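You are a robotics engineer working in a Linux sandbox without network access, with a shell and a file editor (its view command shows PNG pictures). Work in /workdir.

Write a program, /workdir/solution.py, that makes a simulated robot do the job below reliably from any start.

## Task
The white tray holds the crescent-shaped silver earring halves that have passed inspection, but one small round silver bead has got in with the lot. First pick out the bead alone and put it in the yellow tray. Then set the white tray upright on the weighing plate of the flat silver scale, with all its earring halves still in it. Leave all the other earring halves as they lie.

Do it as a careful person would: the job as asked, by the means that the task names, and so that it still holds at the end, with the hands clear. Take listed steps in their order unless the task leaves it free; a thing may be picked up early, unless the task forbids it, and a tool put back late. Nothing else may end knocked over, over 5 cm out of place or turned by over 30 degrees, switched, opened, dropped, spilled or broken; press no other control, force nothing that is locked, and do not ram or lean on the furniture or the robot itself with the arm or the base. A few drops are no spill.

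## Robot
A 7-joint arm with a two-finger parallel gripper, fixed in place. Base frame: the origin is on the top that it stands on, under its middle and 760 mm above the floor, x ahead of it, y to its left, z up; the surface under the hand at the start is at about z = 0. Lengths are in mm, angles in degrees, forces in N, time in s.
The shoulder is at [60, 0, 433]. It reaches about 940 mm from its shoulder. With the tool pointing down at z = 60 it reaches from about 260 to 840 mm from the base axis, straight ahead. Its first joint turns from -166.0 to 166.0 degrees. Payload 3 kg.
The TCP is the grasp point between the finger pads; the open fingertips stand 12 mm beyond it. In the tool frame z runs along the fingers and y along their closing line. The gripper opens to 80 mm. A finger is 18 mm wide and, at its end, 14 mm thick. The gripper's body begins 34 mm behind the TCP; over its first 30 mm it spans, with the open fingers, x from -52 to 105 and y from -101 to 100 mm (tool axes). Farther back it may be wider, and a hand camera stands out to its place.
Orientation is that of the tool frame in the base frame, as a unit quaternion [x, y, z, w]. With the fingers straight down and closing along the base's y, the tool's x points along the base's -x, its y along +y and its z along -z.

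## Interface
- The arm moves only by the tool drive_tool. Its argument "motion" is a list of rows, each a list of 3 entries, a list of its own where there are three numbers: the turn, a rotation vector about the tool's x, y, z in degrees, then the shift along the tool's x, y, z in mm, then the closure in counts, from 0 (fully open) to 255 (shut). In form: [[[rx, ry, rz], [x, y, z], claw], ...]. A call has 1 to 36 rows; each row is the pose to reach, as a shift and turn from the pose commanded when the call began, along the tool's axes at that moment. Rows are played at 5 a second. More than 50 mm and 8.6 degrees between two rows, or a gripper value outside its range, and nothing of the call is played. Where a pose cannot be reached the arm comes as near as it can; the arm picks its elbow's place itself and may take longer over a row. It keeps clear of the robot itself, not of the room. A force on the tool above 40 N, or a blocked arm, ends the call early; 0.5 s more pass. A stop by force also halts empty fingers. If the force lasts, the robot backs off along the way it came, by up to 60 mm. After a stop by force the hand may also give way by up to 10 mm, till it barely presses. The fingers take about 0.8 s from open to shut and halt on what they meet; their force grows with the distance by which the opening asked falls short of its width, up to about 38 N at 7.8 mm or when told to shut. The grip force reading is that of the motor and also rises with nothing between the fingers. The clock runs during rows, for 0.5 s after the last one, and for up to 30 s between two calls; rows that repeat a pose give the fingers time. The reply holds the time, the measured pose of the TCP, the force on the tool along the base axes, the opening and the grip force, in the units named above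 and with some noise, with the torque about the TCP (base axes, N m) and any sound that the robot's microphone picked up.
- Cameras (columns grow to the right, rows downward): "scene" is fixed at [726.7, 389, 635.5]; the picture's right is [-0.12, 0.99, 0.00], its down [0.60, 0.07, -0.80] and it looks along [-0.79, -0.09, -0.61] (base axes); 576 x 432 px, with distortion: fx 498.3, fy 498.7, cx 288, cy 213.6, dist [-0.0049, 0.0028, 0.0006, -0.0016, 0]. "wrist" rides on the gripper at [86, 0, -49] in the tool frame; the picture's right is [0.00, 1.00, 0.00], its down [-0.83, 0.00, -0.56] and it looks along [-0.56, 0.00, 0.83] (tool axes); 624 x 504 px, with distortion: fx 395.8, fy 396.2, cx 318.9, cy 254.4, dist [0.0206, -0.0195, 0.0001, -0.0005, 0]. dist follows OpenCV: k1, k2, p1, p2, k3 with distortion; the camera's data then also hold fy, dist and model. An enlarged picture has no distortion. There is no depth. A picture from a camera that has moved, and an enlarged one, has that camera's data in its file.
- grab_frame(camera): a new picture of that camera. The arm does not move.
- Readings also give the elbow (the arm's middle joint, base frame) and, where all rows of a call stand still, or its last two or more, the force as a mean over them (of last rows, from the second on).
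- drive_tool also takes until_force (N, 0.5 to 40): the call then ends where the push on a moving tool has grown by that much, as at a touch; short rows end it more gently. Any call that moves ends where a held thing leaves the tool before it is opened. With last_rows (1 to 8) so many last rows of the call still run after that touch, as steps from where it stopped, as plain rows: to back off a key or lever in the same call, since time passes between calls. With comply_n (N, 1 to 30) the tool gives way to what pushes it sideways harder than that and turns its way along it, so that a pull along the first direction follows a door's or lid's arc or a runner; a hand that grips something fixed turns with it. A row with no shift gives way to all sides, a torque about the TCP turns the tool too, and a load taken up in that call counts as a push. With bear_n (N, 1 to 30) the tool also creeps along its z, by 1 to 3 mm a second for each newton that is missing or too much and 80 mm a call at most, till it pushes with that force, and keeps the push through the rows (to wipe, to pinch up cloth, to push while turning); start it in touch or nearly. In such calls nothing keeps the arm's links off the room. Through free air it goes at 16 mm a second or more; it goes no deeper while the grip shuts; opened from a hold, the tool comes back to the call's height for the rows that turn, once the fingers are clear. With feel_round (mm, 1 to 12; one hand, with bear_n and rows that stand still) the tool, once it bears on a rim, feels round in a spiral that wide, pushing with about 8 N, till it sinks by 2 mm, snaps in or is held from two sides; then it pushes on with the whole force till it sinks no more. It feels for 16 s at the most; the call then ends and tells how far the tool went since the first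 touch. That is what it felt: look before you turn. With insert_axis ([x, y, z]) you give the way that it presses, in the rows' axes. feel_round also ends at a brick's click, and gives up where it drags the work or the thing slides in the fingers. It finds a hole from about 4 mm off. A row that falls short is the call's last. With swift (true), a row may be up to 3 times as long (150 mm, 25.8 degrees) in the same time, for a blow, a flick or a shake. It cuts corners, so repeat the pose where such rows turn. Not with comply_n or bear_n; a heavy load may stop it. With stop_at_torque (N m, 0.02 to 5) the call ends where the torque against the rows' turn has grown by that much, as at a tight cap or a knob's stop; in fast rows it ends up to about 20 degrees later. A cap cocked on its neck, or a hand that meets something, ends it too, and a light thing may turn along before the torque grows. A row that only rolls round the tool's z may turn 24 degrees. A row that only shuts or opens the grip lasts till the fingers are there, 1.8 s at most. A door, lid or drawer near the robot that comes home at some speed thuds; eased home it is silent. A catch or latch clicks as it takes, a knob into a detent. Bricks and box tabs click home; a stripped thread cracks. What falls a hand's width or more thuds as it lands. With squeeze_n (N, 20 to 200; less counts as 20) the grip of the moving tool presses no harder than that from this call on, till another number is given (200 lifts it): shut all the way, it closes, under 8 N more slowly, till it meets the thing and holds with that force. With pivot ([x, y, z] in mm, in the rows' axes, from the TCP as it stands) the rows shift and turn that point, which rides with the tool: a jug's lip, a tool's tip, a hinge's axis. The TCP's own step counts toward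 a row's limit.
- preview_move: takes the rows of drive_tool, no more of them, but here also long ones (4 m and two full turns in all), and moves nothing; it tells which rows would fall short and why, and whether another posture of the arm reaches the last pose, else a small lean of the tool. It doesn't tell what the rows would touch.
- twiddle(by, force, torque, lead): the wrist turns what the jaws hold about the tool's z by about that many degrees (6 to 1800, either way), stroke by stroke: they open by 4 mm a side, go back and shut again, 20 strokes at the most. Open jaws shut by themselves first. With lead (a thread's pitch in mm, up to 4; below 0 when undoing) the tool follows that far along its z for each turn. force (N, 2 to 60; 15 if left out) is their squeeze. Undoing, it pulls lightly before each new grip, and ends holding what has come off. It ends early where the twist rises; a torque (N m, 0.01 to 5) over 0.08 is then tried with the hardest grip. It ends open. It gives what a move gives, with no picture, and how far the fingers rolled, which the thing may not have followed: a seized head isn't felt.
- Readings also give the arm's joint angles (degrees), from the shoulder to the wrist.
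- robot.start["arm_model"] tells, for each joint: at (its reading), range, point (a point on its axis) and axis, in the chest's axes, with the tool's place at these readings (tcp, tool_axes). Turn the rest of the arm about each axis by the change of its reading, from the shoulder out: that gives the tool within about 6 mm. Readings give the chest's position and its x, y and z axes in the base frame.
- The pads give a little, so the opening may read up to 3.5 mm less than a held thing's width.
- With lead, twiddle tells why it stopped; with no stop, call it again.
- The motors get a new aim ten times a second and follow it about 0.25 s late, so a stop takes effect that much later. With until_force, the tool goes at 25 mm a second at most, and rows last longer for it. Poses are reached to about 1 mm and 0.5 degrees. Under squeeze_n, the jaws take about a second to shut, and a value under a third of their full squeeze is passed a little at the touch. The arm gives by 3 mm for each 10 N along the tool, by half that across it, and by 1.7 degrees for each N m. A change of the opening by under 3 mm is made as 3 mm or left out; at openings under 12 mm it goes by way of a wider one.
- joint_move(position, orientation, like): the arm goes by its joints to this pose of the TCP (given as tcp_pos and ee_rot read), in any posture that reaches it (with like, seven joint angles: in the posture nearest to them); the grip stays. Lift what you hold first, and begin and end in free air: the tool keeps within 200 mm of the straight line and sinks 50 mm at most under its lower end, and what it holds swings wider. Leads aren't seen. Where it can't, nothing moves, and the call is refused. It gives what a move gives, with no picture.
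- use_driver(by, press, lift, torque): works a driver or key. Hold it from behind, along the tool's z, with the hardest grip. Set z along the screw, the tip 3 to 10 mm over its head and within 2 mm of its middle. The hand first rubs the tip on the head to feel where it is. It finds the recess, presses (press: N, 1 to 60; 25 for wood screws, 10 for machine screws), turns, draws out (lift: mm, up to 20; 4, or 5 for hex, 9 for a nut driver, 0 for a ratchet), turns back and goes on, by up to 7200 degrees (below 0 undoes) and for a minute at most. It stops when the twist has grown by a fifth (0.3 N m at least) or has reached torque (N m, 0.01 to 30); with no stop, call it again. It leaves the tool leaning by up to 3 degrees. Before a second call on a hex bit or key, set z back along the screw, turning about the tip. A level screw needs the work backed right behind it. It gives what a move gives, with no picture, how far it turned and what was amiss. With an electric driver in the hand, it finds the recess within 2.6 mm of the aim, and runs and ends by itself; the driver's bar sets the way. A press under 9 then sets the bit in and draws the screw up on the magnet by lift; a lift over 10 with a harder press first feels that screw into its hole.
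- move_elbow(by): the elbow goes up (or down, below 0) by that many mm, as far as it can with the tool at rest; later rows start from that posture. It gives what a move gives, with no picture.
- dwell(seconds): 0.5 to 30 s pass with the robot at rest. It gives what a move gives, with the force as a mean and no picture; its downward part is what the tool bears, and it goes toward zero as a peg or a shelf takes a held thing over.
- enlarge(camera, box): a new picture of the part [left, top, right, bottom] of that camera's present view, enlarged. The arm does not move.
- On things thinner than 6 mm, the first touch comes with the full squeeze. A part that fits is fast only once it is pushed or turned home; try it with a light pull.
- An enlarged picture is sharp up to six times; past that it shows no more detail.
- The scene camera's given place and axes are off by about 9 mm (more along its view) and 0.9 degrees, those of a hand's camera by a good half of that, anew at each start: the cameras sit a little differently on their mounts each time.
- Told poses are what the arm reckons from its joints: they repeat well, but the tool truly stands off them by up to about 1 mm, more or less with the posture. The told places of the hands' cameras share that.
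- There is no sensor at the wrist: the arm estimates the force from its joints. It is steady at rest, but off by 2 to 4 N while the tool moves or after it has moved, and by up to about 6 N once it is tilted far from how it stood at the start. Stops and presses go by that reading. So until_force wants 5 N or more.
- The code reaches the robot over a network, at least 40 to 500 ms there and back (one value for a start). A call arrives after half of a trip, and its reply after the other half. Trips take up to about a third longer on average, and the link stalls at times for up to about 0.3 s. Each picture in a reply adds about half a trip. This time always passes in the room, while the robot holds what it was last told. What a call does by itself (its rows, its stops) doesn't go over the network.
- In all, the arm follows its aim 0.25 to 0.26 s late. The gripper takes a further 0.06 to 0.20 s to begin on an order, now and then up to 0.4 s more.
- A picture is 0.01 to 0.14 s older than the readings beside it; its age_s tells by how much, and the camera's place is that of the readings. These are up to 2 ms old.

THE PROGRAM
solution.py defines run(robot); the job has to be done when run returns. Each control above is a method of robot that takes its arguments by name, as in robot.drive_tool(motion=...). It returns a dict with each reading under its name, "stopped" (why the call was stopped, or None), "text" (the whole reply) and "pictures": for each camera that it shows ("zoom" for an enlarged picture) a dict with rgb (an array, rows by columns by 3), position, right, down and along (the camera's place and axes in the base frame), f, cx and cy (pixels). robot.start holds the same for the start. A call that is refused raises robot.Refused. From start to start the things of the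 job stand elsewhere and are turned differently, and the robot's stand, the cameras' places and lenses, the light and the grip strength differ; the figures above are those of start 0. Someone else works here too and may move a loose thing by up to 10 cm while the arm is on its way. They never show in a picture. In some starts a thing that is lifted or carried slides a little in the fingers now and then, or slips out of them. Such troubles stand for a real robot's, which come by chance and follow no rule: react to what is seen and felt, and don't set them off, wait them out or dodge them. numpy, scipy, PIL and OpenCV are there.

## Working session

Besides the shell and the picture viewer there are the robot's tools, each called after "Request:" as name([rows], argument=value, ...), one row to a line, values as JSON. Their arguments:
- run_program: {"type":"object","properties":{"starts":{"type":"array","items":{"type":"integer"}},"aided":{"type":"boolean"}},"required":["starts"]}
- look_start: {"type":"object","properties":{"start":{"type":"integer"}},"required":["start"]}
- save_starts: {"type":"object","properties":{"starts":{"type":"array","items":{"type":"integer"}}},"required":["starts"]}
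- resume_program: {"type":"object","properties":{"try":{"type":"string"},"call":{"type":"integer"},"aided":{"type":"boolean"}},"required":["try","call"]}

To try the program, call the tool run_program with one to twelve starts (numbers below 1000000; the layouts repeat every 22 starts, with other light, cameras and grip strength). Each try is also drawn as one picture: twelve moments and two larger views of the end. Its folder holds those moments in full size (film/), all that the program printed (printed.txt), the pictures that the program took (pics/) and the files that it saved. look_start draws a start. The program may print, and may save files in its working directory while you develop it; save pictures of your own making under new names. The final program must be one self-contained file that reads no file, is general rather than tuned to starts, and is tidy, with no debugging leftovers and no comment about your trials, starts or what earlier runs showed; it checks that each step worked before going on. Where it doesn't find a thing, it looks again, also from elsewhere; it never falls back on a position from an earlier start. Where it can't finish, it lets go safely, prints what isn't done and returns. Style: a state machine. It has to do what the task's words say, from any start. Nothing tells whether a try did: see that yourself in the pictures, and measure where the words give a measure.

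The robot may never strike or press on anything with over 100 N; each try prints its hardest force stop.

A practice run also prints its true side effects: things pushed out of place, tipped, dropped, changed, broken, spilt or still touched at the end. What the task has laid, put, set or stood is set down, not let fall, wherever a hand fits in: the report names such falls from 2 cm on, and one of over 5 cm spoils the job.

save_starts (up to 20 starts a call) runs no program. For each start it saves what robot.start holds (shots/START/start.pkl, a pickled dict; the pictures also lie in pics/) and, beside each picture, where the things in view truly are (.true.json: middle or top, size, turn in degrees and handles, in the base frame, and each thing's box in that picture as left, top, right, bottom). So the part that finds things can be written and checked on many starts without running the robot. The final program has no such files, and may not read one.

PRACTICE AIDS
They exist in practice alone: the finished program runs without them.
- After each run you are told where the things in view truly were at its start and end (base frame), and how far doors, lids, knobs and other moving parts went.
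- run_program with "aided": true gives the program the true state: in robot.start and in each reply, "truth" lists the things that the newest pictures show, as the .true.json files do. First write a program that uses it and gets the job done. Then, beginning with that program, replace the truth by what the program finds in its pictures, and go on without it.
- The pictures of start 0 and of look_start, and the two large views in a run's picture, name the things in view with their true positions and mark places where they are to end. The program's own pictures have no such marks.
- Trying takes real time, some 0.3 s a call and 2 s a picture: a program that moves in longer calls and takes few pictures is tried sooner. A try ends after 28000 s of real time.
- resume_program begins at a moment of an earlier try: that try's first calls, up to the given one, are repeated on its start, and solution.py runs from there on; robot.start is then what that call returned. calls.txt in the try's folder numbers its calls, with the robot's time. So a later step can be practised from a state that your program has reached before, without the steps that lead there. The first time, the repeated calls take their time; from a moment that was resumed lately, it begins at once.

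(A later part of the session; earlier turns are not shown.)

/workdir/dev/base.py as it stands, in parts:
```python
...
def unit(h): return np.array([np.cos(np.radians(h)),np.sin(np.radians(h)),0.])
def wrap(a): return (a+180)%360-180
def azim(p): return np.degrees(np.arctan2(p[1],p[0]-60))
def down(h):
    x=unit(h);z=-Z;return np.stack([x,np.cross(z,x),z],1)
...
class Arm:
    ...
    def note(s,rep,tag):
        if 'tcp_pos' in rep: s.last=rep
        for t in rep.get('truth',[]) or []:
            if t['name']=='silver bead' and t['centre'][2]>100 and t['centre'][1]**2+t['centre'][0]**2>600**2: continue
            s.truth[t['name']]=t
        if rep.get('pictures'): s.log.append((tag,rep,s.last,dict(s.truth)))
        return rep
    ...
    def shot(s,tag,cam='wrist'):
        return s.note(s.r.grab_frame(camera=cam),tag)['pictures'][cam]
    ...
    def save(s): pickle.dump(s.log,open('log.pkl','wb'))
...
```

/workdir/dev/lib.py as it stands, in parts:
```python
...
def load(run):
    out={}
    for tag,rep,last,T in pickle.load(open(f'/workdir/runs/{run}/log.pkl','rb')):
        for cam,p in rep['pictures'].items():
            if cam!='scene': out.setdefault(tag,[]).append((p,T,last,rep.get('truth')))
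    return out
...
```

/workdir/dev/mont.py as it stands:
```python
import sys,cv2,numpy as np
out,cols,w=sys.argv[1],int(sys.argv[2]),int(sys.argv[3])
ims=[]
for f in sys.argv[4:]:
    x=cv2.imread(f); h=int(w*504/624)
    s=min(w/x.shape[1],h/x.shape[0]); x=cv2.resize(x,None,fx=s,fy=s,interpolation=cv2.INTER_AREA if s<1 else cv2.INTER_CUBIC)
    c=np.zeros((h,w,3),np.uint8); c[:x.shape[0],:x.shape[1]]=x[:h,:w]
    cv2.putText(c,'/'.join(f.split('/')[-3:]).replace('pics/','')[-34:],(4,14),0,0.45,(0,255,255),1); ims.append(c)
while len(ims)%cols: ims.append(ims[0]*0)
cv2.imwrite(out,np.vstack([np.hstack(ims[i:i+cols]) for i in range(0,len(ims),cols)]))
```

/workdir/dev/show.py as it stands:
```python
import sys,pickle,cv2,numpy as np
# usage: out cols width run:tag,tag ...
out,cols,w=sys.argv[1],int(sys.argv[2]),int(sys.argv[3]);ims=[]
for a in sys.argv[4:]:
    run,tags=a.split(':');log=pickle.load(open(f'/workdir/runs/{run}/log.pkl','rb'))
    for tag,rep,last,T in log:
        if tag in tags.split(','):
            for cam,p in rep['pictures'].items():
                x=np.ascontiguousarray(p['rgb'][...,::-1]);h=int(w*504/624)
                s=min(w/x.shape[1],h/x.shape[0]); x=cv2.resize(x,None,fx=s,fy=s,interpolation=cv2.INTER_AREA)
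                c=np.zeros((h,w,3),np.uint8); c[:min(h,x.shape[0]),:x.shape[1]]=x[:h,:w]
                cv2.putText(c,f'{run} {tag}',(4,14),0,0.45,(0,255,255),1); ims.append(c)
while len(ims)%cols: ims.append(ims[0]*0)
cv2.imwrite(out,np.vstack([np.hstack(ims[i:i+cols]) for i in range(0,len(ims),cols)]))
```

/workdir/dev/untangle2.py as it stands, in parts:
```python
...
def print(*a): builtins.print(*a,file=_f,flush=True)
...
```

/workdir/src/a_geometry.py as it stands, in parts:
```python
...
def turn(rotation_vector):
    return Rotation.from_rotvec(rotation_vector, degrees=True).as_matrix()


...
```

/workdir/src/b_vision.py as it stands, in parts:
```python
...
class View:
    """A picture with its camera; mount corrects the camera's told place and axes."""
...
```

View /tmp/a.png

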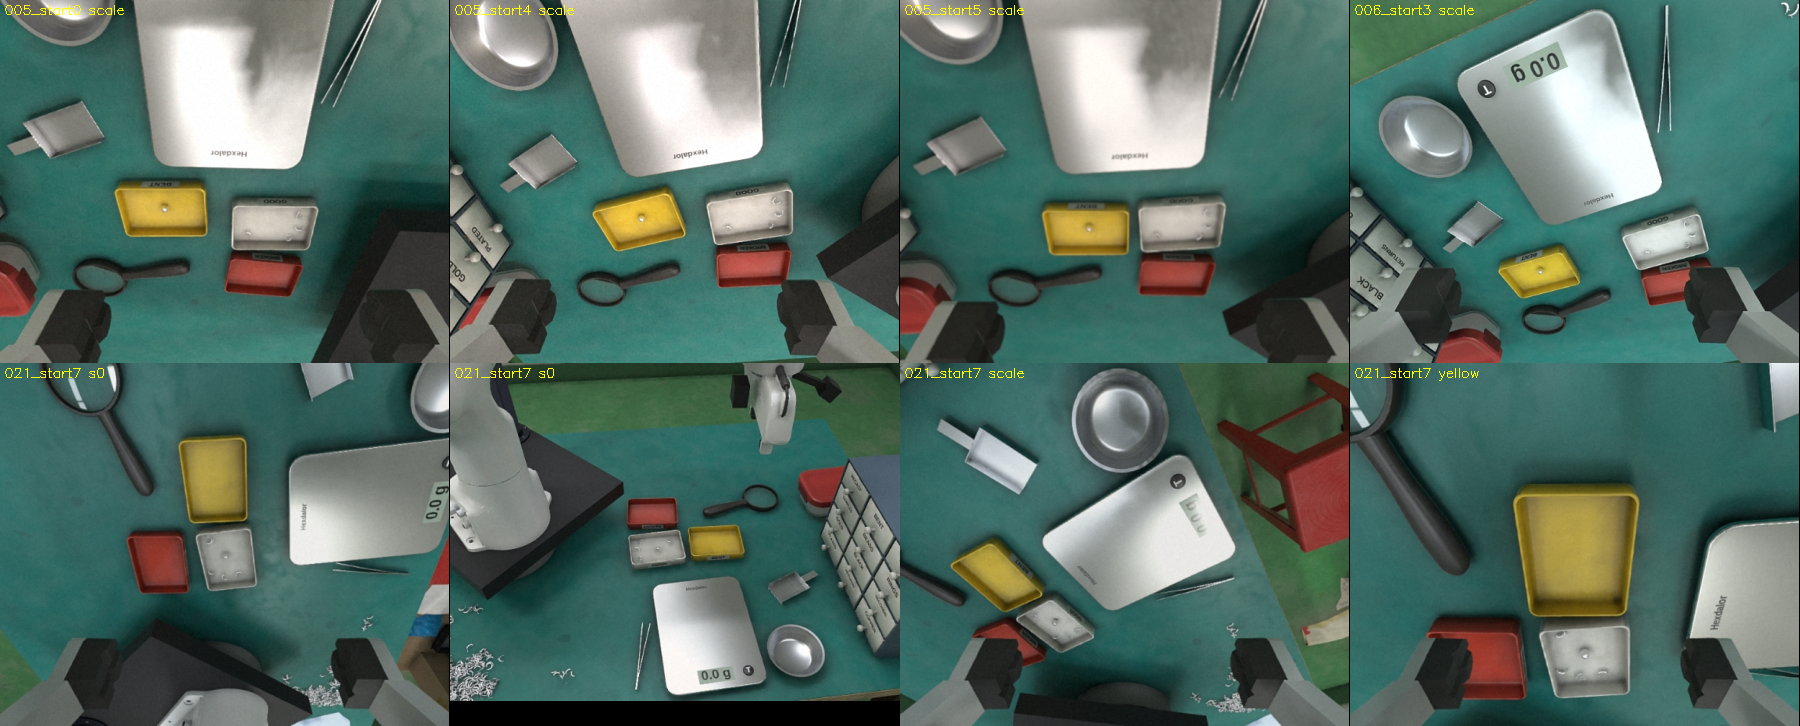

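```bash
cd /workdir; cat dev/reach.py | head -60; ls runs/021_start4; head -c 1500 runs/021_start4/dbg.txt; echo; cat dev/untangle2.py | tail -30; head -c 1200 runs/024_start23/dbg.txt
```

```text
import builtins
_f=open('dbg.txt','w');_g=open('ev.txt','w')
def print(*a): builtins.print(*a,file=_f,flush=True)
def ev(*a): builtins.print(*a,file=_g,flush=True)
def run(robot):
    a=Arm(robot)
    try: job(a,robot)
    finally: a.save()
def job(a,robot):
    def get(n):
        T=a.truth[n];c=np.array(T.get('centre',T.get('top')),float);h=T['yaw']
        if abs(wrap(h-azim(c)+30))>90:h+=180
        return c*[1,1,0],h
    def prev(way):
        p0,R0=a.p,a.R
        m=[[Rot.from_matrix(R0.T@R).as_rotvec(degrees=True).tolist(),(R0.T@(q-p0)).tolist(),a.claw] for q,R in way]
        return robot.preview_move(motion=m)
    def jm(p,h):
        az=azim(p)
        try:
            r=a.note(robot.joint_move(position=list(map(float,p)),orientation=Rot.from_matrix(down(h)).as_quat().tolist(),like=[az,0,0,150,0,30,-180-wrap(h-az)]),'jm')
            ev('jm',np.round(p),r['time_s'],r['tcp_pos'],r['joint angles'],r['stopped'])
        except robot.Refused as e: ev('refused',e)
    c,h=get('good parts tray');az=azim(c);u=unit(az);r=np.hypot(*(c-SH)[:2])
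    if a.p[2]<310:a.go(a.p*[1,1,0]+Z*310,a.heading)
    ev(a.last['joint angles'])
    jm(SH+u*(r+170)+Z*310,az);a.shot('s0');a.shot('s0','scene')
    s,hs=get('bench scale pan')
    a.go(SH+u*(r+85)+Z*200,az,arc=True);a.shot('s1');ev(a.last['tcp_pos'],a.last['joint angles'])
    a.go(SH+u*(r+30)+Z*110,az,22);a.shot('s2');ev(a.last['tcp_pos'],a.last['joint angles'])
    a.go(c+Z*55,h,22);a.shot('s3');ev(a.last['tcp_pos'],a.last['joint angles'])
    for along in(-35,0,35):
        o=[]
        for dh in(-90,-70,-50,25):
            for lean in (0,15,30):
                R=Rot.from_rotvec(unit(h+90)*lean,degrees=True).as_matrix()@down(h+dh)
                q=c+unit(h)*along
                t=prev([(q+Z*55,down(h+dh/2)),(q+Z*19-R[:,2]*32,R),(q+Z*19,R)])
                ok='every row is in reach' in t['text']
                if ok: break
            o.append((dh,lean if ok else t['text'][:0]+'no'))
            if not ok and along==0 and dh==-90: ev({k:v for k,v in t.items()})
        ev(along,o)
    a.go(SH+u*(r+30)+Z*110,az,80)
    for nm,pt,z in(('scale',s,280),('yellow',get('bent parts tray')[0],130)):
        hh=azim(pt);a.go(pt+unit(hh)*(0.675*z-53)+Z*z,hh,arc=True);a.shot(nm);ev(nm,a.last['tcp_pos'],a.last['joint angles'])
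calls.txt
dbg.txt
ev.txt
film
film.png
log.pkl
pics
printed.txt
solution.py
7.0 go [ 220.2 -271.2  200. ] -59.4 -> [219.7, -270.7, 201.0] -59.5 [-45, -7, -17, 171, -7, 15, -175] F [0.2, 0.0, -1.8] w 80.1 0.0 None
9.4 go [ 192.3 -223.8  110. ] -59.4 -> [191.8, -223.5, 110.0] -59.1 [-69, 18, 15, 174, 23, -13, -197] F [-0.3, 0.7, -1.0] w 22.0 0.1 None
11.4 go [ 177. -198.   55.] -42.0 -> [177.6, -197.8, 54.9] -42.5 [-65, 36, 8, 172, 10, -28, -206] F [-0.6, -0.2, -2.0] w 22.0 0.0 None
20.1 go [ 192.3 -223.8  110. ] -59.4 -> [191.8, -224.2, 110.1] -59.3 [-72, 19, 20, 174, 28, -13, -201] F [0.8, 0.2, -2.4] w 80.1 0.0 None
23.5 go [ 110.3 -511.3  280. ] -84.4 -> [111.7, -511.9, 279.4] -84.0 [-57, 8, -27, 134, 6, 39, -184] F [0.4, 0.3, -2.3] w 80.1 0.0 None
27.0 go [ 292.5 -342.8  130. ] -55.8 -> [292.7, -342.8, 130.2] -55.9 [-47, 20, -6, 151, 13, 10, -189] F [-0.7, -1.4, -1.8] w 80.1 0.0 None

import builtins
_f=open('dbg.txt','w');_g=open('ev.txt','w')
def print(*a): builtins.print(*a,file=_f,flush=True)
def ev(*a): builtins.print(*a,file=_g,flush=True)
def run(robot):
    a=Arm(robot)
    def st(tag): ev(tag,a.last['time_s'],a.last['tcp_pos'],round(a.heading),np.round(a.last['joint angles']).astype(int).tolist(),a.last['elbow'],a.last['stopped'])
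    def jm(p,h):
        az=azim(p)
        try:
            a.note(robot.joint_move(position=list(map(float,p)),orientation=Rot.from_matrix(down(h)).as_quat().tolist(),like=[az,0,0,150,0,30,wrap(180+az-h+45)-45]),'jm');st('jm');return True
        except robot.Refused as e: ev('refused',e);return False
    def shift(p):
        n=int(np.ceil(np.linalg.norm(p-a.p)/40));d=a.R.T@(p-a.p)
        a.note(robot.drive_tool(motion=[[[0,0,0],(d*k/n).tolist(),0] for k in range(1,n+1)]),'m');st('shift')
    c=np.array(a.truth['good parts tray']['centre'])*[1,1,0];az=azim(c);u=unit(az);r=np.hypot(*(c-SH)[:2])
    goal=SH+u*(r+170)+Z*310
    st('start')
    def el(by):
        rep=a.note(robot.move_elbow(by=by),'e');st(f'elbow{by}');ev({k:v for k,v in rep.items() if k not in('truth','text','time_s','tcp_pos','ee_rot','contact_force','ft_torque','width','grip_force','joint angles','elbow','chest position','chest axes')})
    el(40);el(100);el(100)
    for z in (400,500,600):
        shift(a.p*[1,1,0]+Z*z);el(100)
        if jm(SH+u*480+Z*z,az): break
    else:
        for q in (SH+u*480+Z*600,SH+unit(az-40)*480+Z*500):
            shift(q);el(100)
            if jm(SH+u*480+Z*400,az): break
```

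```bash
cd /workdir; cat runs/021_start4/ev.txt | cut -c1-900; cat runs/024_start23/ev.txt | cut -c1-400; cat runs/023_start23/ev.txt | cut -c1-300; cat runs/025_start1/ev.txt | cut -c1-300 | head -5; python3 - <<'E'
import pickle,glob,numpy as np
for d in sorted(glob.glob('/workdir/shots/*'),key=lambda s:int(s.split('/')[-1])):
    n=int(d.split('/')[-1])
    if n%22<2:
        s=pickle.load(open(d+'/start.pkl','rb'));print(n,s['tcp_pos'],np.round(s['joint angles']).astype(int).tolist(),s['elbow'])
E
```

```text
[-43.1, -21.2, -0.2, 156.3, -0.2, 45.1, -43.3]
jm [ 263. -344.  310.] 4.0 [263.5, -344.3, 309.5] [-45.6, -14.5, -14.5, 154.4, -5.6, 39.7, -175.8] None
[219.7, -270.7, 201.0] [-45.0, -6.9, -16.8, 171.3, -7.3, 15.3, -175.1]
[191.8, -223.5, 110.0] [-68.8, 18.2, 15.4, 174.1, 22.7, -12.6, -197.3]
[177.6, -197.8, 54.9] [-65.4, 36.4, 7.6, 172.0, 9.8, -28.1, -205.5]
-35 [(-90, 'no'), (-70, 'no'), (-50, 'no'), (25, 'no')]
0 [(-90, 15), (-70, 0), (-50, 0), (25, 0)]
35 [(-90, 0), (-70, 0), (-50, 0), (25, 0)]
scale [111.7, -511.9, 279.4] [-57.4, 8.4, -26.6, 133.9, 5.9, 38.9, -184.4]
yellow [292.7, -342.8, 130.2] [-46.8, 19.8, -6.3, 150.8, 12.7, 9.9, -189.4]
start 0.0 [-91.0, 323.2, 281.8] 180 [48, -49, 74, 158, 59, 58, 73] [-147.0, -114.0, 657.8] None
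elbow40 0.9 [-90.9, 323.2, 281.8] 180 [48, -49, 74, 158, 59, 58, 73] [-147.0, -114.0, 657.8] None
{'stopped': None, 'out of reach, approached as far as the arm can': 'row 1', 'pictures': {}}
elbow100 1.9 [-90.9, 323.2, 281.8] 180 [48, -49, 74, 158, 59, 58, 73] [-147.0, -114.0, 657.8] None
{'stopped': None, 'out of reach, approached as far as the arm can': 'row 1', 'pictures': {}}
elbow100 2.9 [-90.9, 323.2, 281.8] 180 [48, -49, 74, 158, 59, 58, 73] [-147.0, -114.0, 657.8] None
{'stopped': None, 'out of reach, approached as far as the arm can': 'row 1', 'pictures': {}}
shift 4.2 [-90.4, 323.1, 400.0] 180 [49, -63, 57, 151, 49, 80, 74] [-163.0, -150.9, 618.1] None
elbow100 5.2 [-90.7, 323.1, 400.0] 180 [49, -63, 57, 151, 49, 80, 74] [-163.0, -150.9, 618.1] None
{'stopped': None, 'out of reach, approached as far as the arm can': 'row 1', 'pictures': {}}
refused it found no way there; nothing moved
shift 6.6 [-90.7, 323.4, 500.5] -180 [44, -65, 48, 139, 42, 94, 74] [-170.1, -140.1, 618.0] None
elbow100 7.6 [-90.9, 323.2, 500.0] 180 [44, -65, 48, 139, 42, 94, 74] [-170.1, -140.1, 618.0] None
{'stopped': None, 'out of reach, approached as far as the arm can': 'row 1', 'pictures': {}}
refused it found no way there; nothing moved
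shift 9.1 [-90.9, 323.2, 600.6] 180 [40, -60, 41, 124, 37, 105, 74] [-163.0, -114.9, 642.1] None
elbow100 10.1 [-90.7, 323.6, 600.0] 180 [40, -60, 41, 124, 37, 105, 74] [-162.8, -115.0, 643.0] None
{'stopped': None, 'out of reach, approached as far as the arm can': 'row 1', 'pictures': {}}
refused it found no way there; nothing moved
shift 11.2 [-71.2, 343.4, 600.1] -180 [36, -59, 43, 123, 37, 104, 71] [-165.7, -92.8, 649.0] None
elbow100 12.1 [-71.2, 343.0, 600.0] 180 [36, -59, 42, 123, 37, 104, 71] [-165.9, -94.1, 649.0] None
{'stopped': None, 'out of reach, approached as far as the arm can': 'row 1', 'pictures': {}}
refused it found no way there; nothing moved
shift 13.2 [-71.2, 343.0, 600.0] 180 [36, -59, 42, 123, 37, 104, 71] [-165.9, -94.1, 649.0] None
elbow100 14.2 [-71.2, 343.0, 600.0] 180 [36, -59, 42, 123, 37, 104, 71] [-165.9, -94.1, 649.0] None
{'stopped': None, 'out of reach, approached as far as the arm can': 'row 1', 'pictures': {}}
refused it found no way there; nothing moved
start 0.0 [-91.0, 323.2, 281.8] 180 [48, -49, 74, 158, 59, 58, 73] [-147.0, -114.0, 657.8] None
shift 0.8 [-90.4, 323.4, 310.4] -180 [51, -51, 68, 157, 55, 62, 75] [-142.9, -129.0, 654.0] None
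shift 3.0 [-43.6, 374.4, 310.1] -180 [23, -86, 76, 149, 76, 94, 53] [-259.9, -50.1, 474.1] None
elbow 4.0 [-43.8, 374.2, 310.1] 180 [23, -86, 76, 149, 76, 94, 53] [-259.9, -50.9, 473.7] None
refused it found no way there; nothing moved
refused it found no way there; nothing moved
refused it found no way there; nothing moved
0 [-196.0, 519.2, 335.1] [129, 12, -13, 118, 4, 50, 114] [-14.8, 123.1, 726.0]
1 [72.8, 495.2, 284.4] [88, 4, 0, 138, 0, 38, 88] [63.1, 105.1, 741.9]
22 [-48.7, 407.6, 334.5] [69, -16, 37, 149, 14, 45, 95] [4.0, -7.0, 755.0]
23 [-91.0, 323.2, 281.8] [48, -49, 74, 158, 59, 58, 73] [-147.0, -114.0, 657.8]
44 [140.4, 464.3, 233.4] [80, 8, 0, 143, 0, 29, 80] [81.1, 121.9, 734.8]
45 [332.3, 352.9, 244.9] [52, 3, 0, 148, 0, 30, 52] [119.4, 77.0, 744.9]
66 [187.8, 406.3, 262.6] [70, -3, 3, 151, 0, 32, 72] [79.0, 63.0, 753.0]
67 [420.6, 369.5, 338.0] [45, 2, 0, 131, 0, 47, 46] [124.0, 65.0, 746.8]
88 [-145.7, 347.6, 291.6] [20, 61, 99, 148, -67, 70, -193] [286.1, 169.9, 597.0]
89 [-140.3, 466.6, 311.5] [123, 3, -10, 134, 1, 43, 113] [19.1, 89.0, 745.2]
110 [483.7, 280.6, 315.0] [33, 3, 0, 134, 0, 43, 34] [140.8, 54.0, 745.1]
111 [427.0, 228.9, 243.8] [31, 1, 1, 150, 0, 29, 32] [134.0, 46.1, 748.0]
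132 [483.3, 283.7, 284.5] [34, 6, 0, 135, 0, 39, 34] [156.1, 64.1, 738.1]
133 [322.8, 362.4, 268.0] [54, -1, 0, 147, 0, 33, 54] [106.2, 64.1, 750.0]
154 [488.9, 272.6, 291.3] [31, 5, 2, 135, 0, 40, 32] [154.2, 59.1, 740.0]
155 [88.7, 505.4, 315.2] [87, 2, 0, 134, 0, 43, 87] [65.0, 95.0, 745.1]
176 [478.0, 291.2, 277.7] [34, 7, 0, 135, 0, 38, 35] [159.1, 68.7, 737.0]
177 [-271.8, 489.9, 252.7] [8, -54, 107, 114, 61, 63, 87] [-219.9, 37.9, 598.0]cat: runs/025_start1/ev.txt: No such file or directory
```

View /workdir/runs/024_start23/film.png

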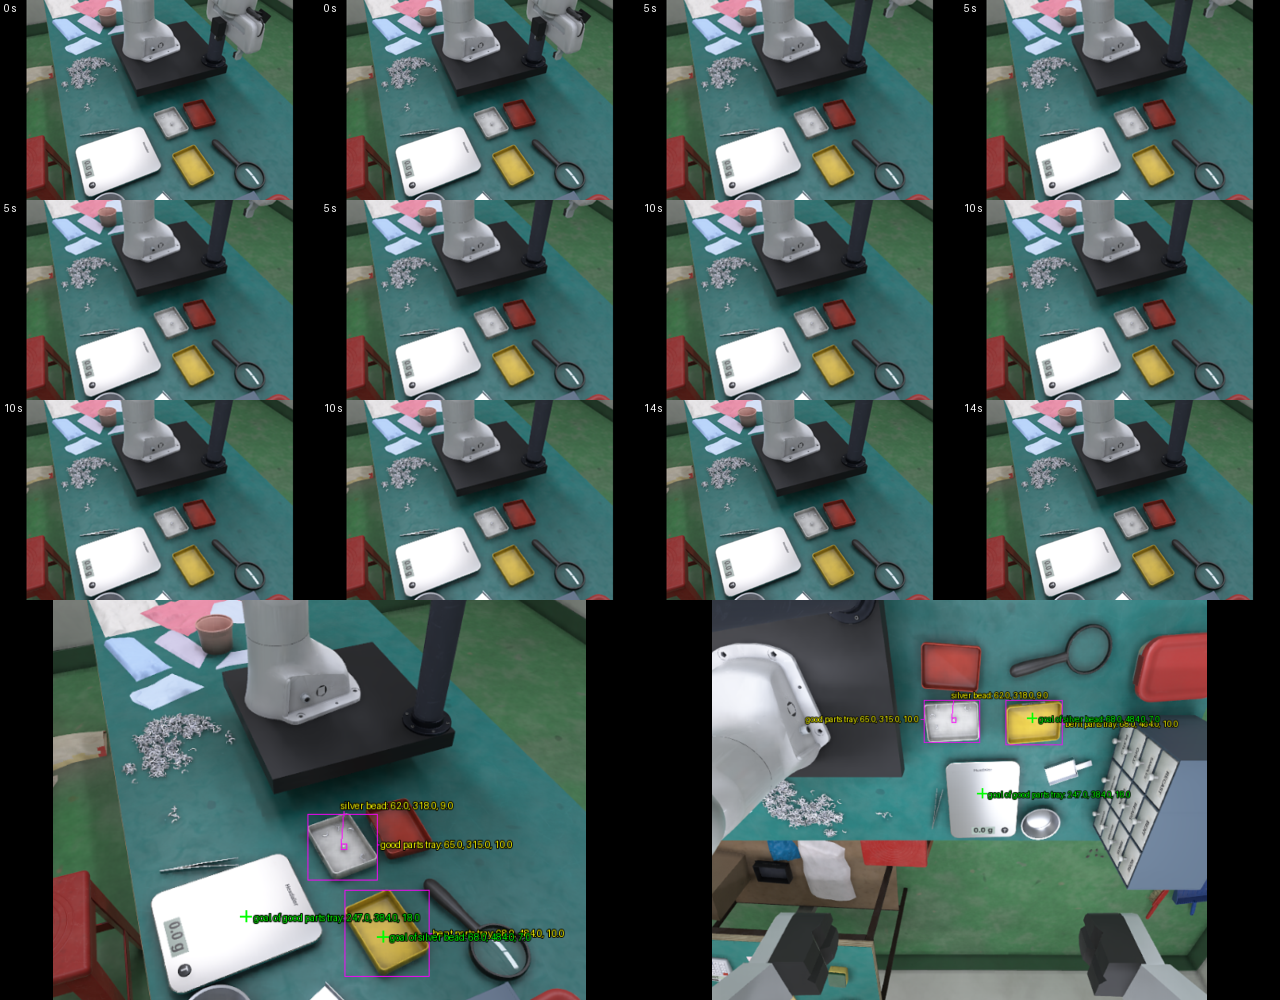

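```bash
cd /workdir; python3 - <<'E'
import pickle,glob,numpy as np
np.set_printoptions(suppress=True,precision=0)
for n in (0,22,23,88,89,177):
    s=pickle.load(open(f'shots/{n}/start.pkl','rb'));m=s['arm_model'];P=np.array(m['point'])+s['chest position']
    e,w=P[3],P[5];post=np.array([-178,168.]);d=(w-e)[:2];t=(post-e[:2])@d/(d@d);q=e+(w-e)*t
    print(n,'tcp',np.array(s['tcp_pos']),'elbow',e,'wrist',w,'nearest',q,'side',round(float(d[0]*(post-e[:2])[1]-d[1]*(post-e[:2])[0])/np.linalg.norm(d)))
E
python3 dev/mont.py /tmp/a.png 3 600 shots/23/pics/*scene.png shots/177/pics/*scene.png shots/88/pics/*scene.png shots/1/pics/*scene.png shots/44/pics/*scene.png shots/110/pics/*scene.png
```

```text
0 tcp [-196.  519.  335.] elbow [-16. 124. 726.] wrist [-161.  439.  542.] nearest [-61. 222. 669.] side 129
22 tcp [-49. 408. 334.] elbow [  4.  -7. 755.] wrist [-42. 320. 541.] nearest [-23. 190. 626.] side 156
23 tcp [-91. 323. 282.] elbow [-147. -114.  658.] wrist [-116.  239.  489.] nearest [-123.  163.  525.] side 55
88 tcp [-146.  348.  292.] elbow [286. 170. 597.] wrist [-60. 328. 498.] nearest [-97. 345. 488.] side 194
89 tcp [-140.  467.  312.] elbow [ 19.  89. 745.] wrist [-106.  385.  518.] nearest [-39. 227. 640.] side 151
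177 tcp [-272.  490.  253.] elbow [-220.   38.  598.] wrist [-275.  402.  460.] nearest [-238.  159.  552.] side -61
```

View /tmp/a.png

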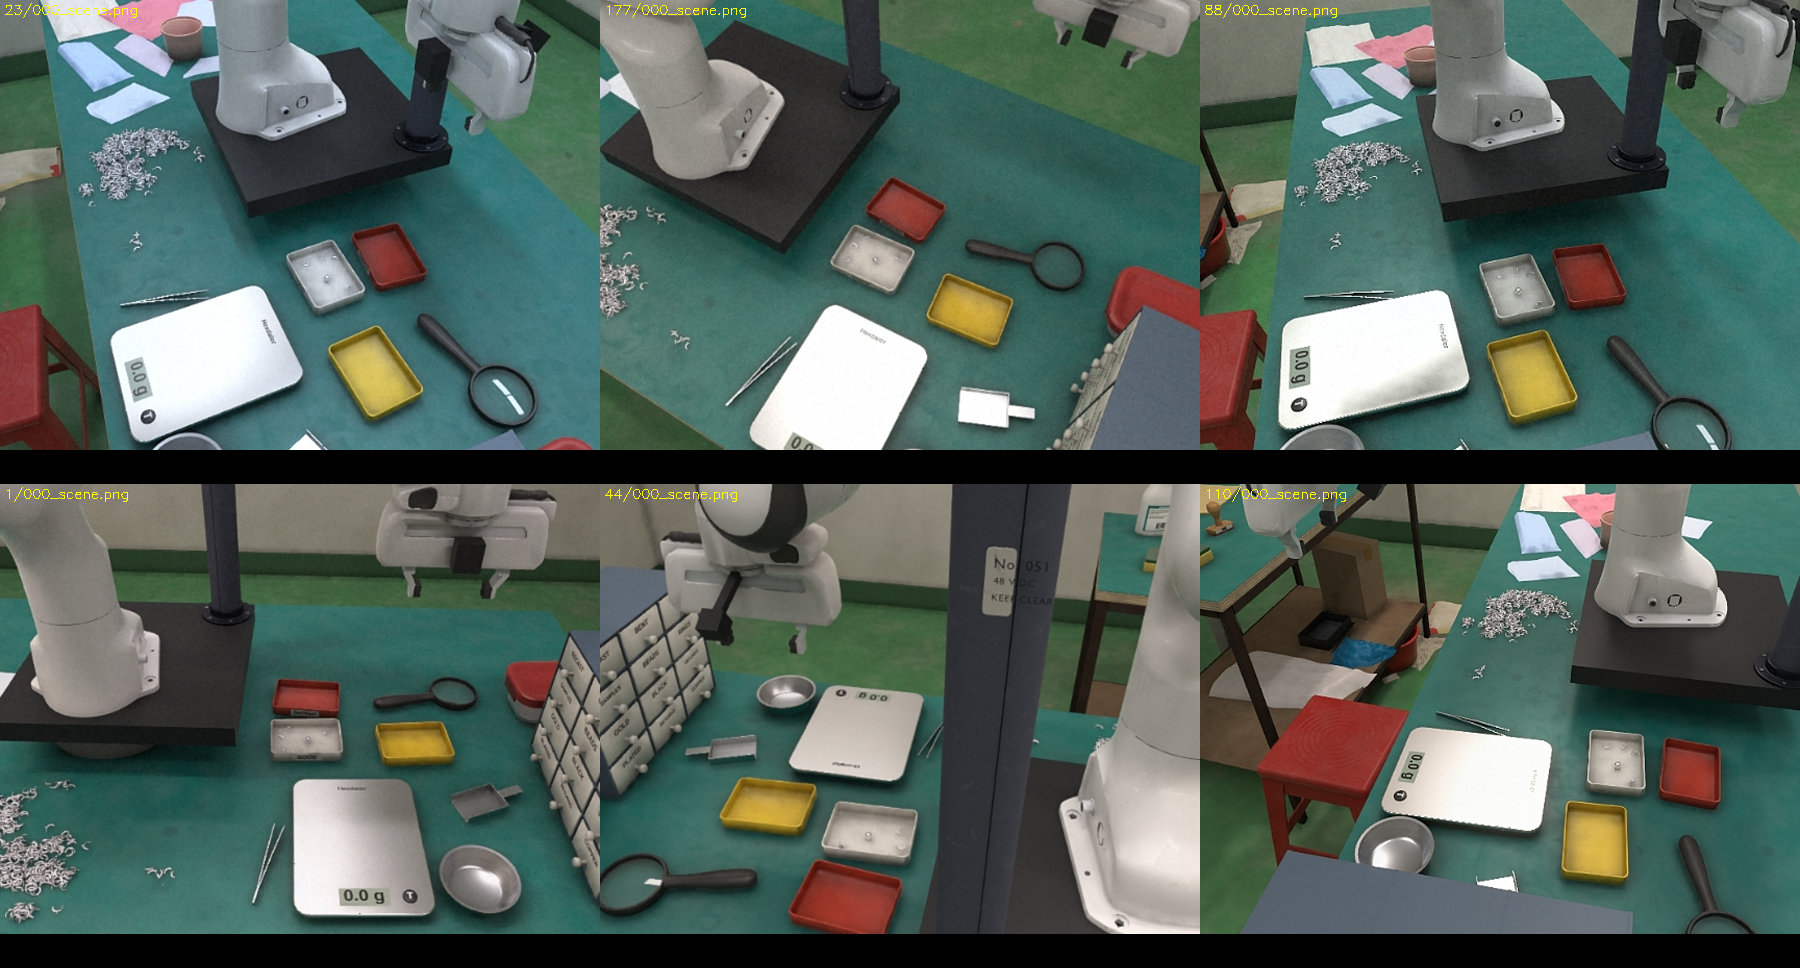

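```bash
cd /workdir; cat > dev/t_post.py <<'E'
exec(open('/workdir/dev/lib.py').read())
np.set_printoptions(suppress=True,precision=0)
obs={23:[(421,133),(437,5)],177:[(866-600,92),(850-600,3)],88:[(1637-1200,153),(1651-1200,3)],1:[(226,611-484),(221,487-484)]}
A=[];b=[]
for n,o in obs.items():
    v=View(pickle.load(open(f'shots/{n}/start.pkl','rb'))['pictures']['scene'])
    d=v.camera.axes@np.r_[(np.array(o[0])*576/600-v.middle)/v.focus,1];d/=np.linalg.norm(d)
    Pm=np.eye(3)-np.outer(d,d);A.append(Pm);b.append(Pm@v.camera.origin);print(n,v.camera.origin,v.camera.origin+d*(105-v.camera.origin[2])/d[2])
print(np.linalg.lstsq(np.vstack(A),np.concatenate(b),rcond=None)[0])
for n in (44,0,22,45,66,67,89,111):
    v=View(pickle.load(open(f'shots/{n}/start.pkl','rb'))['pictures']['scene']);print(n,v.camera.origin)
E
python3 dev/t_post.py
```

```text
23 [299. 811. 683.] [-185.  147.  105.]
177 [420. 562. 816.] [-152.  171.  105.]
88 [200. 879. 589.] [-196.  164.  105.]
1 [750. 310. 637.] [-169.  162.  105.]
[-181.  159.  100.]
44 [-444.  162.  581.]
0 [727. 389. 636.]
22 [427. 728. 686.]
45 [ 90. 813. 734.]
66 [-349.  671.  560.]
67 [459. 908. 600.]
89 [609. 700. 544.]
111 [641. 701. 693.]
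```

```bash
cd /workdir; cat > dev/lookup.py <<'E'
import builtins
_f=open('dbg.txt','w')
def print(*a): builtins.print(*a,file=_f,flush=True)
def run(robot):
    a=Arm(robot)
    def to(p,R):
        p0,R0=a.p,a.R;rv=Rot.from_matrix(R0.T@R).as_rotvec(degrees=True);d=R0.T@(p-p0)
        n=int(max(np.linalg.norm(rv)/8,np.linalg.norm(d)/40))+1
        r=a.note(robot.drive_tool(motion=[[(rv*k/n).tolist(),(d*k/n).tolist(),0] for k in range(1,n+1)]),'m');print(r['text'][:600])
    def aim(p,t,roll):
        z=np.array(t,float)-p;z/=np.linalg.norm(z);x=np.cross(Z,z);x/=np.linalg.norm(x)
        R=np.stack([x,np.cross(z,x),z],1)@Rot.from_euler('z',roll,degrees=True).as_matrix()@Rot.from_euler('y',34,degrees=True).as_matrix()
        return R
    p=np.array([200,450,520.])
    to(p,a.R)
    to(p,aim(p,(-180,160,450),90));a.shot('a')
    to(p,aim(p,(-180,160,750),90));a.shot('b')
    a.save()
E
cat dev/base.py dev/lookup.py > solution.py
```

```text
(no output)
```

Request:
run_program(starts=[1], aided=true)

```text
start 1: the program ran to its end; ended at 8 s after 5 calls; force stops 0; side effects: none; picture: runs/026_start1/film.png
truly, at the start (base frame, mm): silver bead middle [62.0, 318.0, 9.0], turned 90.0 degrees; bent parts tray middle [68.0, 484.0, 10.0], turned -85.0 degrees; good parts tray middle [65.0, 315.0, 10.0], turned 93.0 degrees; bench scale pan top [247.0, 384.0, 18.0], turned 92.0 degrees; recast drawer middle [105.0, 742.0, 178.0], slid to 0.0 (shut 0.0, open 105.0); samples drawer middle [105.0, 742.0, 126.0], slid to 0.0 (shut 0.0, open 105.0); bent drawer middle [200.0, 742.0, 178.0], slid to 0.0 (shut 0.0, open 105.0); silver bead middle [216.0, 709.0, 121.0], turned 90.0 degrees; parts shovel middle [179.0, 579.0, 7.0], turned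 22.0 degrees; magnifying glass middle [-55.0, 520.0, 9.0], turned 105.0 degrees; set-aside earring half middle [39.0, 346.0, 5.0], turned -50.0 degrees; beads drawer middle [200.0, 742.0, 126.0], slid to 0.0 (shut 0.0, open 105.0); gold drawer middle [105.0, 742.0, 74.0], slid to 0.0 (shut 0.0, open 105.0); small parts chest middle [200.0, 746.0, 108.0], turned 0.0 degrees; black drawer middle [200.0, 742.0, 74.0], slid to 0.0 (shut 0.0, open 105.0); rose drawer middle [295.0, 742.0, 178.0], slid to 0.0 (shut 0.0, open 105.0)
truly, at the end (base frame, mm): silver bead middle [62.0, 318.0, 9.0], turned 90.0 degrees; bent parts tray middle [68.0, 484.0, 10.0], turned -85.0 degrees; good parts tray middle [65.0, 315.0, 10.0], turned 93.0 degrees; bench scale pan top [247.0, 384.0, 18.0], turned 92.0 degrees
truly, parts that move: recast drawer slides from 0 (shut) to 105 (open) mm: 0 at the start, 0 to 0 on the way, 0 at the end; samples drawer slides from 0 (shut) to 105 (open) mm: 0 at the start, 0 to 0 on the way, 0 at the end; bent drawer slides from 0 (shut) to 105 (open) mm: 0 at the start, 0 to 0 on the way, 0 at the end; beads drawer slides from 0 (shut) to 105 (open) mm: 0 at the start, 0 to 0 on the way, 0 at the end; gold drawer slides from 0 (shut) to 105 (open) mm: 0 at the start, 0 to 0 on the way, 0 at the end; black drawer slides from 0 (shut) to 105 (open) mm: 0 at the start, 0 to 0 on the way, 0 at the end; rose drawer slides from 0 (shut) to 105 (open) mm: 0 at the start, 0 to 0 on the way, 0 at the end
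```

```bash
cd /workdir; python3 dev/show.py /tmp/a.png 2 600 026_start1:a,b; cat runs/026_start1/dbg.txt | cut -c1-260
```

```text
time_s: 2.0
tcp_pos: [200.2, 449.5, 520.3]
ee_rot: [0.0, 1.0, 0.001, -0.001]
contact_force: [-0.6, -1.7, -0.4]
ft_torque: [0.17, 0.03, -0.1]
width: 80.1
grip_force: 0.1
joint angles: [81.0, -16.3, -7.4, 123.0, -2.1, 73.1, 74.4]
elbow: [68.9, -12.1, 759.0]
joints allow a turn about the tool's z of: [50.0, -320.0]
chest position: [0.1, -0.0, 433.1]
chest axes: [[1.0, 0.0, 0.0], [0.0, 1.0, 0.0], [0.0, 0.0, 1.0]]
time_s: 5.7
tcp_pos: [199.9, 450.6, 519.6]
ee_rot: [0.17, -0.504, 0.271, 0.802]
contact_force: [4.3, 0.1, 1.7]
ft_torque: [0.34, -0.31, -0.11]
width: 80.1
grip_force: 0.1
joint angles: [62.9, 39.7, -9.1, 84.9, 67.2, 165.0, 53.0]
elbow: [192.0, 228.9, 624.0]
joints allow a turn about the tool's z of: [70.0, -310.0]
chest position: [0.1, -0.0, 433.1]
chest axes: [[1.0, 0.0, 0.0], [0.0, 1.0, 0.0], [0.0, 0.0, 1.0]]
time_s: 7.6
tcp_pos: [200.5, 449.8, 520.0]
ee_rot: [0.083, -0.248, 0.31, 0.914]
contact_force: [3.2, 2.6, 1.7]
ft_torque: [0.6, -0.26, 0.08]
width: 80.1
grip_force: 0.0
joint angles: [53.4, 38.2, 4.9, 110.6, 99.9, 167.3, 84.4]
elbow: [209.1, 213.0, 631.2]
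joints allow a turn about the tool's z of: [30.0, -140.0]
chest position: [0.1, -0.0, 433.1]
chest axes: [[1.0, 0.0, 0.0], [0.0, 1.0, 0.0], [0.0, 0.0, 1.0]]
```

View /tmp/a.png

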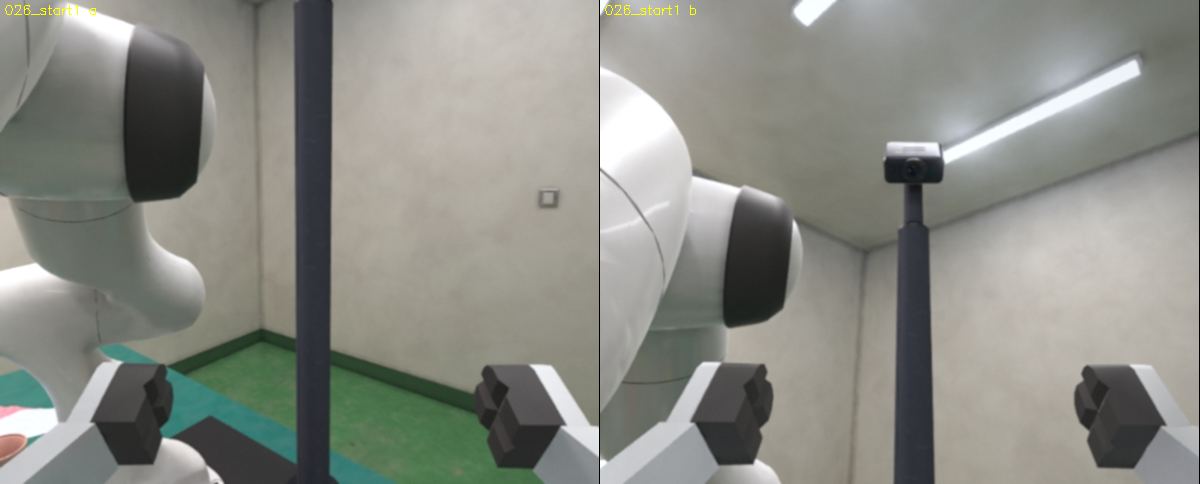

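```bash
cd /workdir; cat > dev/fk.py <<'E'
exec(open('/workdir/dev/lib.py').read())
np.set_printoptions(suppress=True,precision=0)
s=pickle.load(open('/workdir/shots/23/start.pkl','rb'));m=s['arm_model']
def fk(q):
    P=np.array(m['point']+[m['tcp']],float);A=np.array(m['axis'],float)
    for i in range(7):
        R=turn(A[i]*(q[i]-m['at'][i]));o=P[i].copy();P[i+1:]=(P[i+1:]-o)@R.T+o;A[i+1:]=A[i+1:]@R.T
    return P+s['chest position'],A
if __name__=='__main__':
  for q in ([48,-49,74,158,59,58,73],[23,-86,76,149,76,94,53],[36,-59,42,123,37,104,71],[8,-54,107,114,61,63,87]):
    P,A=fk(q);w=P[4];a=A[4];t=(160-w[1])/a[1];print(q,'elbow',P[3],'wrist',w,'tcp',P[7],'forearm axis at y=160',w+a*t)
E
python3 dev/fk.py; cat runs/023_start177/ev.txt runs/024_start177/ev.txt | grep -v '^{' | cut -c1-200; cat runs/023_start88/ev.txt | cut -c1-200
```

```text
[48, -49, 74, 158, 59, 58, 73] elbow [-149. -113.  658.] wrist [-115.  241.  490.] tcp [-90. 325. 283.] forearm axis at y=160 [-140.  160.  543.]
[23, -86, 76, 149, 76, 94, 53] elbow [-260.  -49.  475.] wrist [-95. 304. 520.] tcp [-43. 374. 312.] forearm axis at y=160 [-203.  160.  508.]
[36, -59, 42, 123, 37, 104, 71] elbow [-166.  -96.  648.] wrist [-100.  256.  810.] tcp [-73. 342. 604.] forearm axis at y=160 [-132.  160.  784.]
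[8, -54, 107, 114, 61, 63, 87] elbow [-218.   41.  599.] wrist [-270.  405.  461.] tcp [-267.  492.  254.] forearm axis at y=160 [-284.  160.  586.]
start 0.0 [-271.8, 489.9, 252.7] -180 [8, -54, 107, 114, 61, 63, 87] [-219.9, 37.9, 598.0] None
shift 1.1 [-270.9, 489.8, 309.8] -180 [12, -51, 101, 113, 56, 68, 89] [-206.1, 28.2, 620.0] None
shift 3.8 [31.7, 498.5, 311.1] -180 [-5, -84, 80, 129, 80, 94, 45] [-244.1, 108.9, 479.1] None
elbow 4.9 [31.2, 498.5, 311.0] -180 [-5, -84, 80, 129, 80, 94, 45] [-244.1, 108.9, 479.1] None
refused it found no way there; nothing moved
refused it found no way there; nothing moved
refused it found no way there; nothing moved
start 0.0 [-271.8, 489.9, 252.7] -180 [8, -54, 107, 114, 61, 63, 87] [-219.9, 37.9, 598.0] None
elbow40 1.1 [-271.7, 489.8, 252.4] -180 [7, -52, 109, 114, 58, 61, 88] [-212.0, 44.0, 608.9] None
elbow100 2.2 [-271.7, 489.9, 252.6] -180 [7, -52, 109, 114, 58, 61, 88] [-212.1, 43.0, 609.1] None
elbow100 3.3 [-271.7, 489.9, 252.7] -180 [7, -52, 109, 114, 58, 61, 88] [-212.1, 43.0, 609.1] None
shift 5.0 [-271.7, 489.8, 400.5] -180 [15, -47, 92, 108, 49, 76, 93] [-186.8, 19.0, 646.0] None
elbow100 6.1 [-271.3, 490.2, 400.0] -180 [15, -47, 92, 108, 49, 76, 92] [-186.9, 19.8, 645.8] None
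refused it found no way there; nothing moved
shift 7.8 [-271.0, 489.7, 500.3] -180 [14, -50, 82, 98, 49, 91, 93] [-187.2, 21.9, 645.9] None
elbow100 9.1 [-270.9, 489.9, 500.2] -180 [14, -50, 82, 98, 49, 91, 93] [-186.0, 22.0, 645.9] None
refused it found no way there; nothing moved
shift 10.8 [-270.8, 489.7, 600.2] -180 [6, -53, 73, 82, 54, 108, 92] [-186.1, 55.1, 641.1] None
elbow100 12.0 [-270.7, 489.9, 599.9] -180 [6, -53, 73, 82, 54, 108, 92] [-186.1, 55.1, 641.1] None
refused it found no way there; nothing moved
shift 13.9 [-130.8, 485.6, 600.4] -180 [-4, -71, 55, 96, 64, 120, 67] [-218.1, 87.9, 581.0] None
elbow100 15.1 [-131.1, 485.7, 600.2] -180 [-4, -71, 55, 95, 64, 120, 67] [-218.1, 87.9, 581.0] None
refused it found no way there; nothing moved
shift 16.4 [-130.5, 485.6, 599.6] -180 [-4, -71, 55, 96, 64, 120, 67] [-217.8, 87.1, 581.0] None
elbow100 17.5 [-130.3, 485.6, 599.6] -180 [-4, -71, 55, 96, 64, 120, 67] [-217.8, 87.1, 581.0] None
refused it found no way there; nothing moved
start 0.0 [-145.7, 347.6, 291.6] -180 [20, 61, 99, 148, -67, 70, -193] [286.1, 169.9, 597.0] None
shift 0.8 [-145.3, 347.4, 309.9] 180 [19, 62, 102, 148, -64, 72, -194] [287.9, 164.0, 598.9] None
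shift 2.6 [-9.5, 445.3, 310.5] 180 [14, 99, 104, 138, -86, 106, -209] [348.0, 152.2, 404.9] None
elbow 3.6 [-9.9, 445.2, 310.6] 180 [14, 99, 104, 138, -86, 106, -209] [348.0, 152.2, 404.9] None
jm 8.9 [67.9, 485.6, 309.5] 89 [71, 0, 18, 139, 0, 41, -180] [61.2, 81.0, 749.1] None
```

View /workdir/runs/023_start23/film.png

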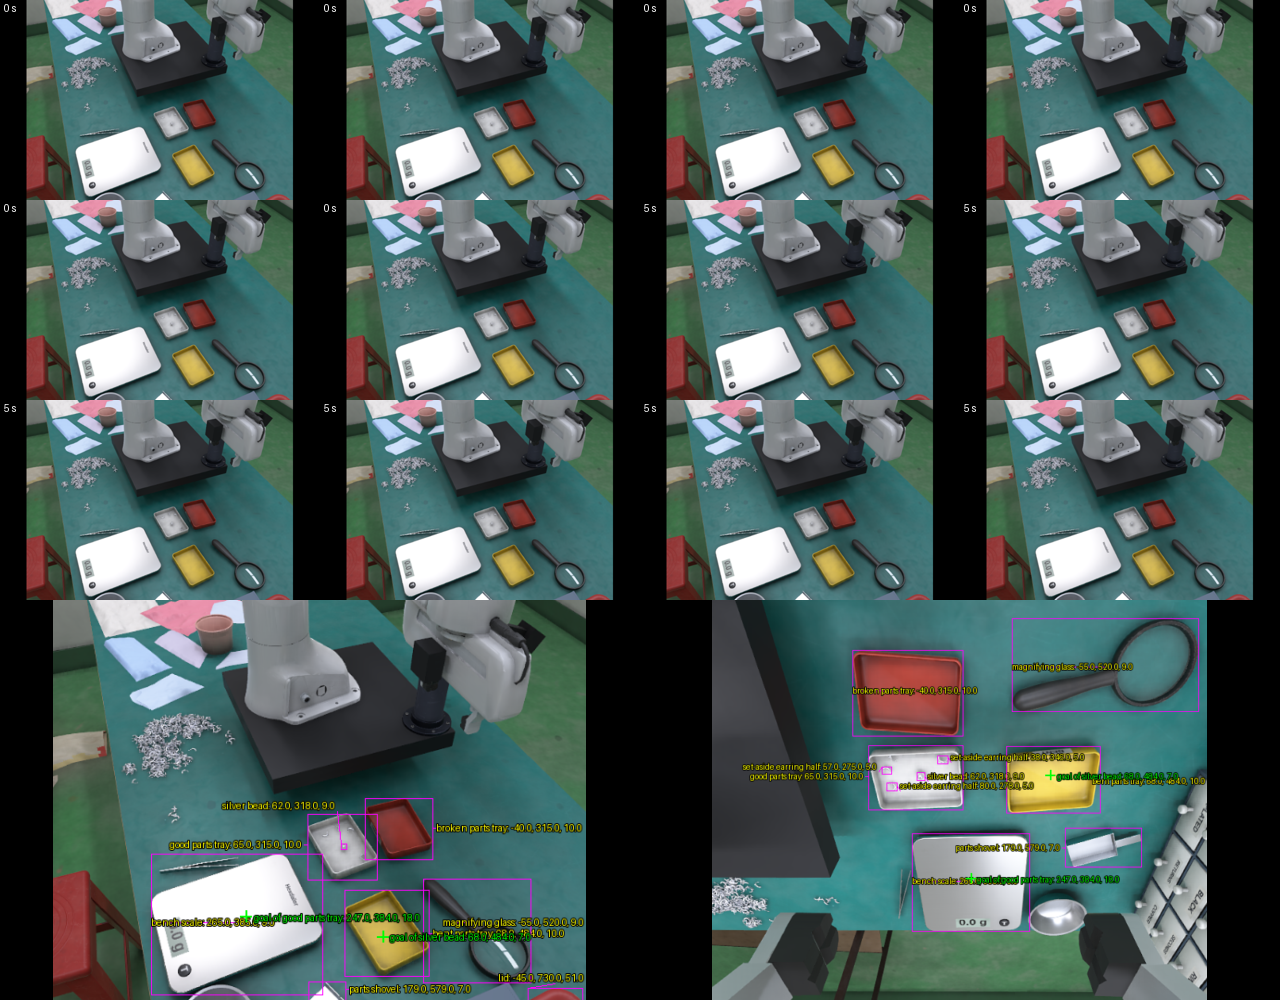

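```bash
cd /workdir; cat > dev/untangle3.py <<'E'
import builtins
_f=open('dbg.txt','w');_g=open('ev.txt','w')
def print(*a): builtins.print(*a,file=_f,flush=True)
def ev(*a): builtins.print(*a,file=_g,flush=True)
def run(robot):
    a=Arm(robot)
    def st(tag): ev(tag,a.last['time_s'],a.last['tcp_pos'],round(a.heading),np.round(a.last['joint angles']).astype(int).tolist(),a.last['elbow'],a.last['stopped'],[(k,a.last[k]) for k in a.last if 'reach' in k or 'meet' in k])
    def jm(p,h,like=True):
        az=azim(p);kw=dict(like=[az,0,0,150,0,30,wrap(180+az-h+45)-45]) if like else {}
        try:
            a.note(robot.joint_move(position=list(map(float,p)),orientation=Rot.from_matrix(down(h)).as_quat().tolist(),**kw),'jm');st('jm');return True
        except robot.Refused as e: ev('refused',np.round(p),round(h),like,e);return False
    def rows(d,roll,n=8): return [[[0,0,-roll*k/n],(a.R.T@np.array(d,float)*k/n).tolist(),0] for k in range(1,n+1)]
    def pv(d,roll=0): ev('pv',d,roll,robot.preview_move(motion=rows(d,roll))['text'][:420].replace('\n',' | '))
    def mv(d,roll=0): a.note(robot.drive_tool(motion=rows(d,roll,12)),'m');st(f'mv {d} {roll}')
    def el(by): a.note(robot.move_elbow(by=by),'e');st(f'elbow{by}')
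    c=np.array(a.truth['good parts tray']['centre'])*[1,1,0];az=azim(c);u=unit(az);r=np.hypot(*(c-SH)[:2])
    st('start');mv([0,0,330-a.p[2]])
    for d in([200,0,0],[-200,0,0],[0,200,0],[0,-200,0]):pv(d)
    pv([0,0,0],90);pv([0,0,0],-90)
    jm(a.p,a.heading)
    mv([0,0,0],90);el(200);el(200)
    jm(a.p,a.heading)
    jm(SH+u*(r+170)+Z*330,az)
    jm(SH+u*(r+170)+Z*330,az,False)
    el(200)
E
cat dev/base.py dev/untangle3.py > solution.py
```

```text
(no output)
```

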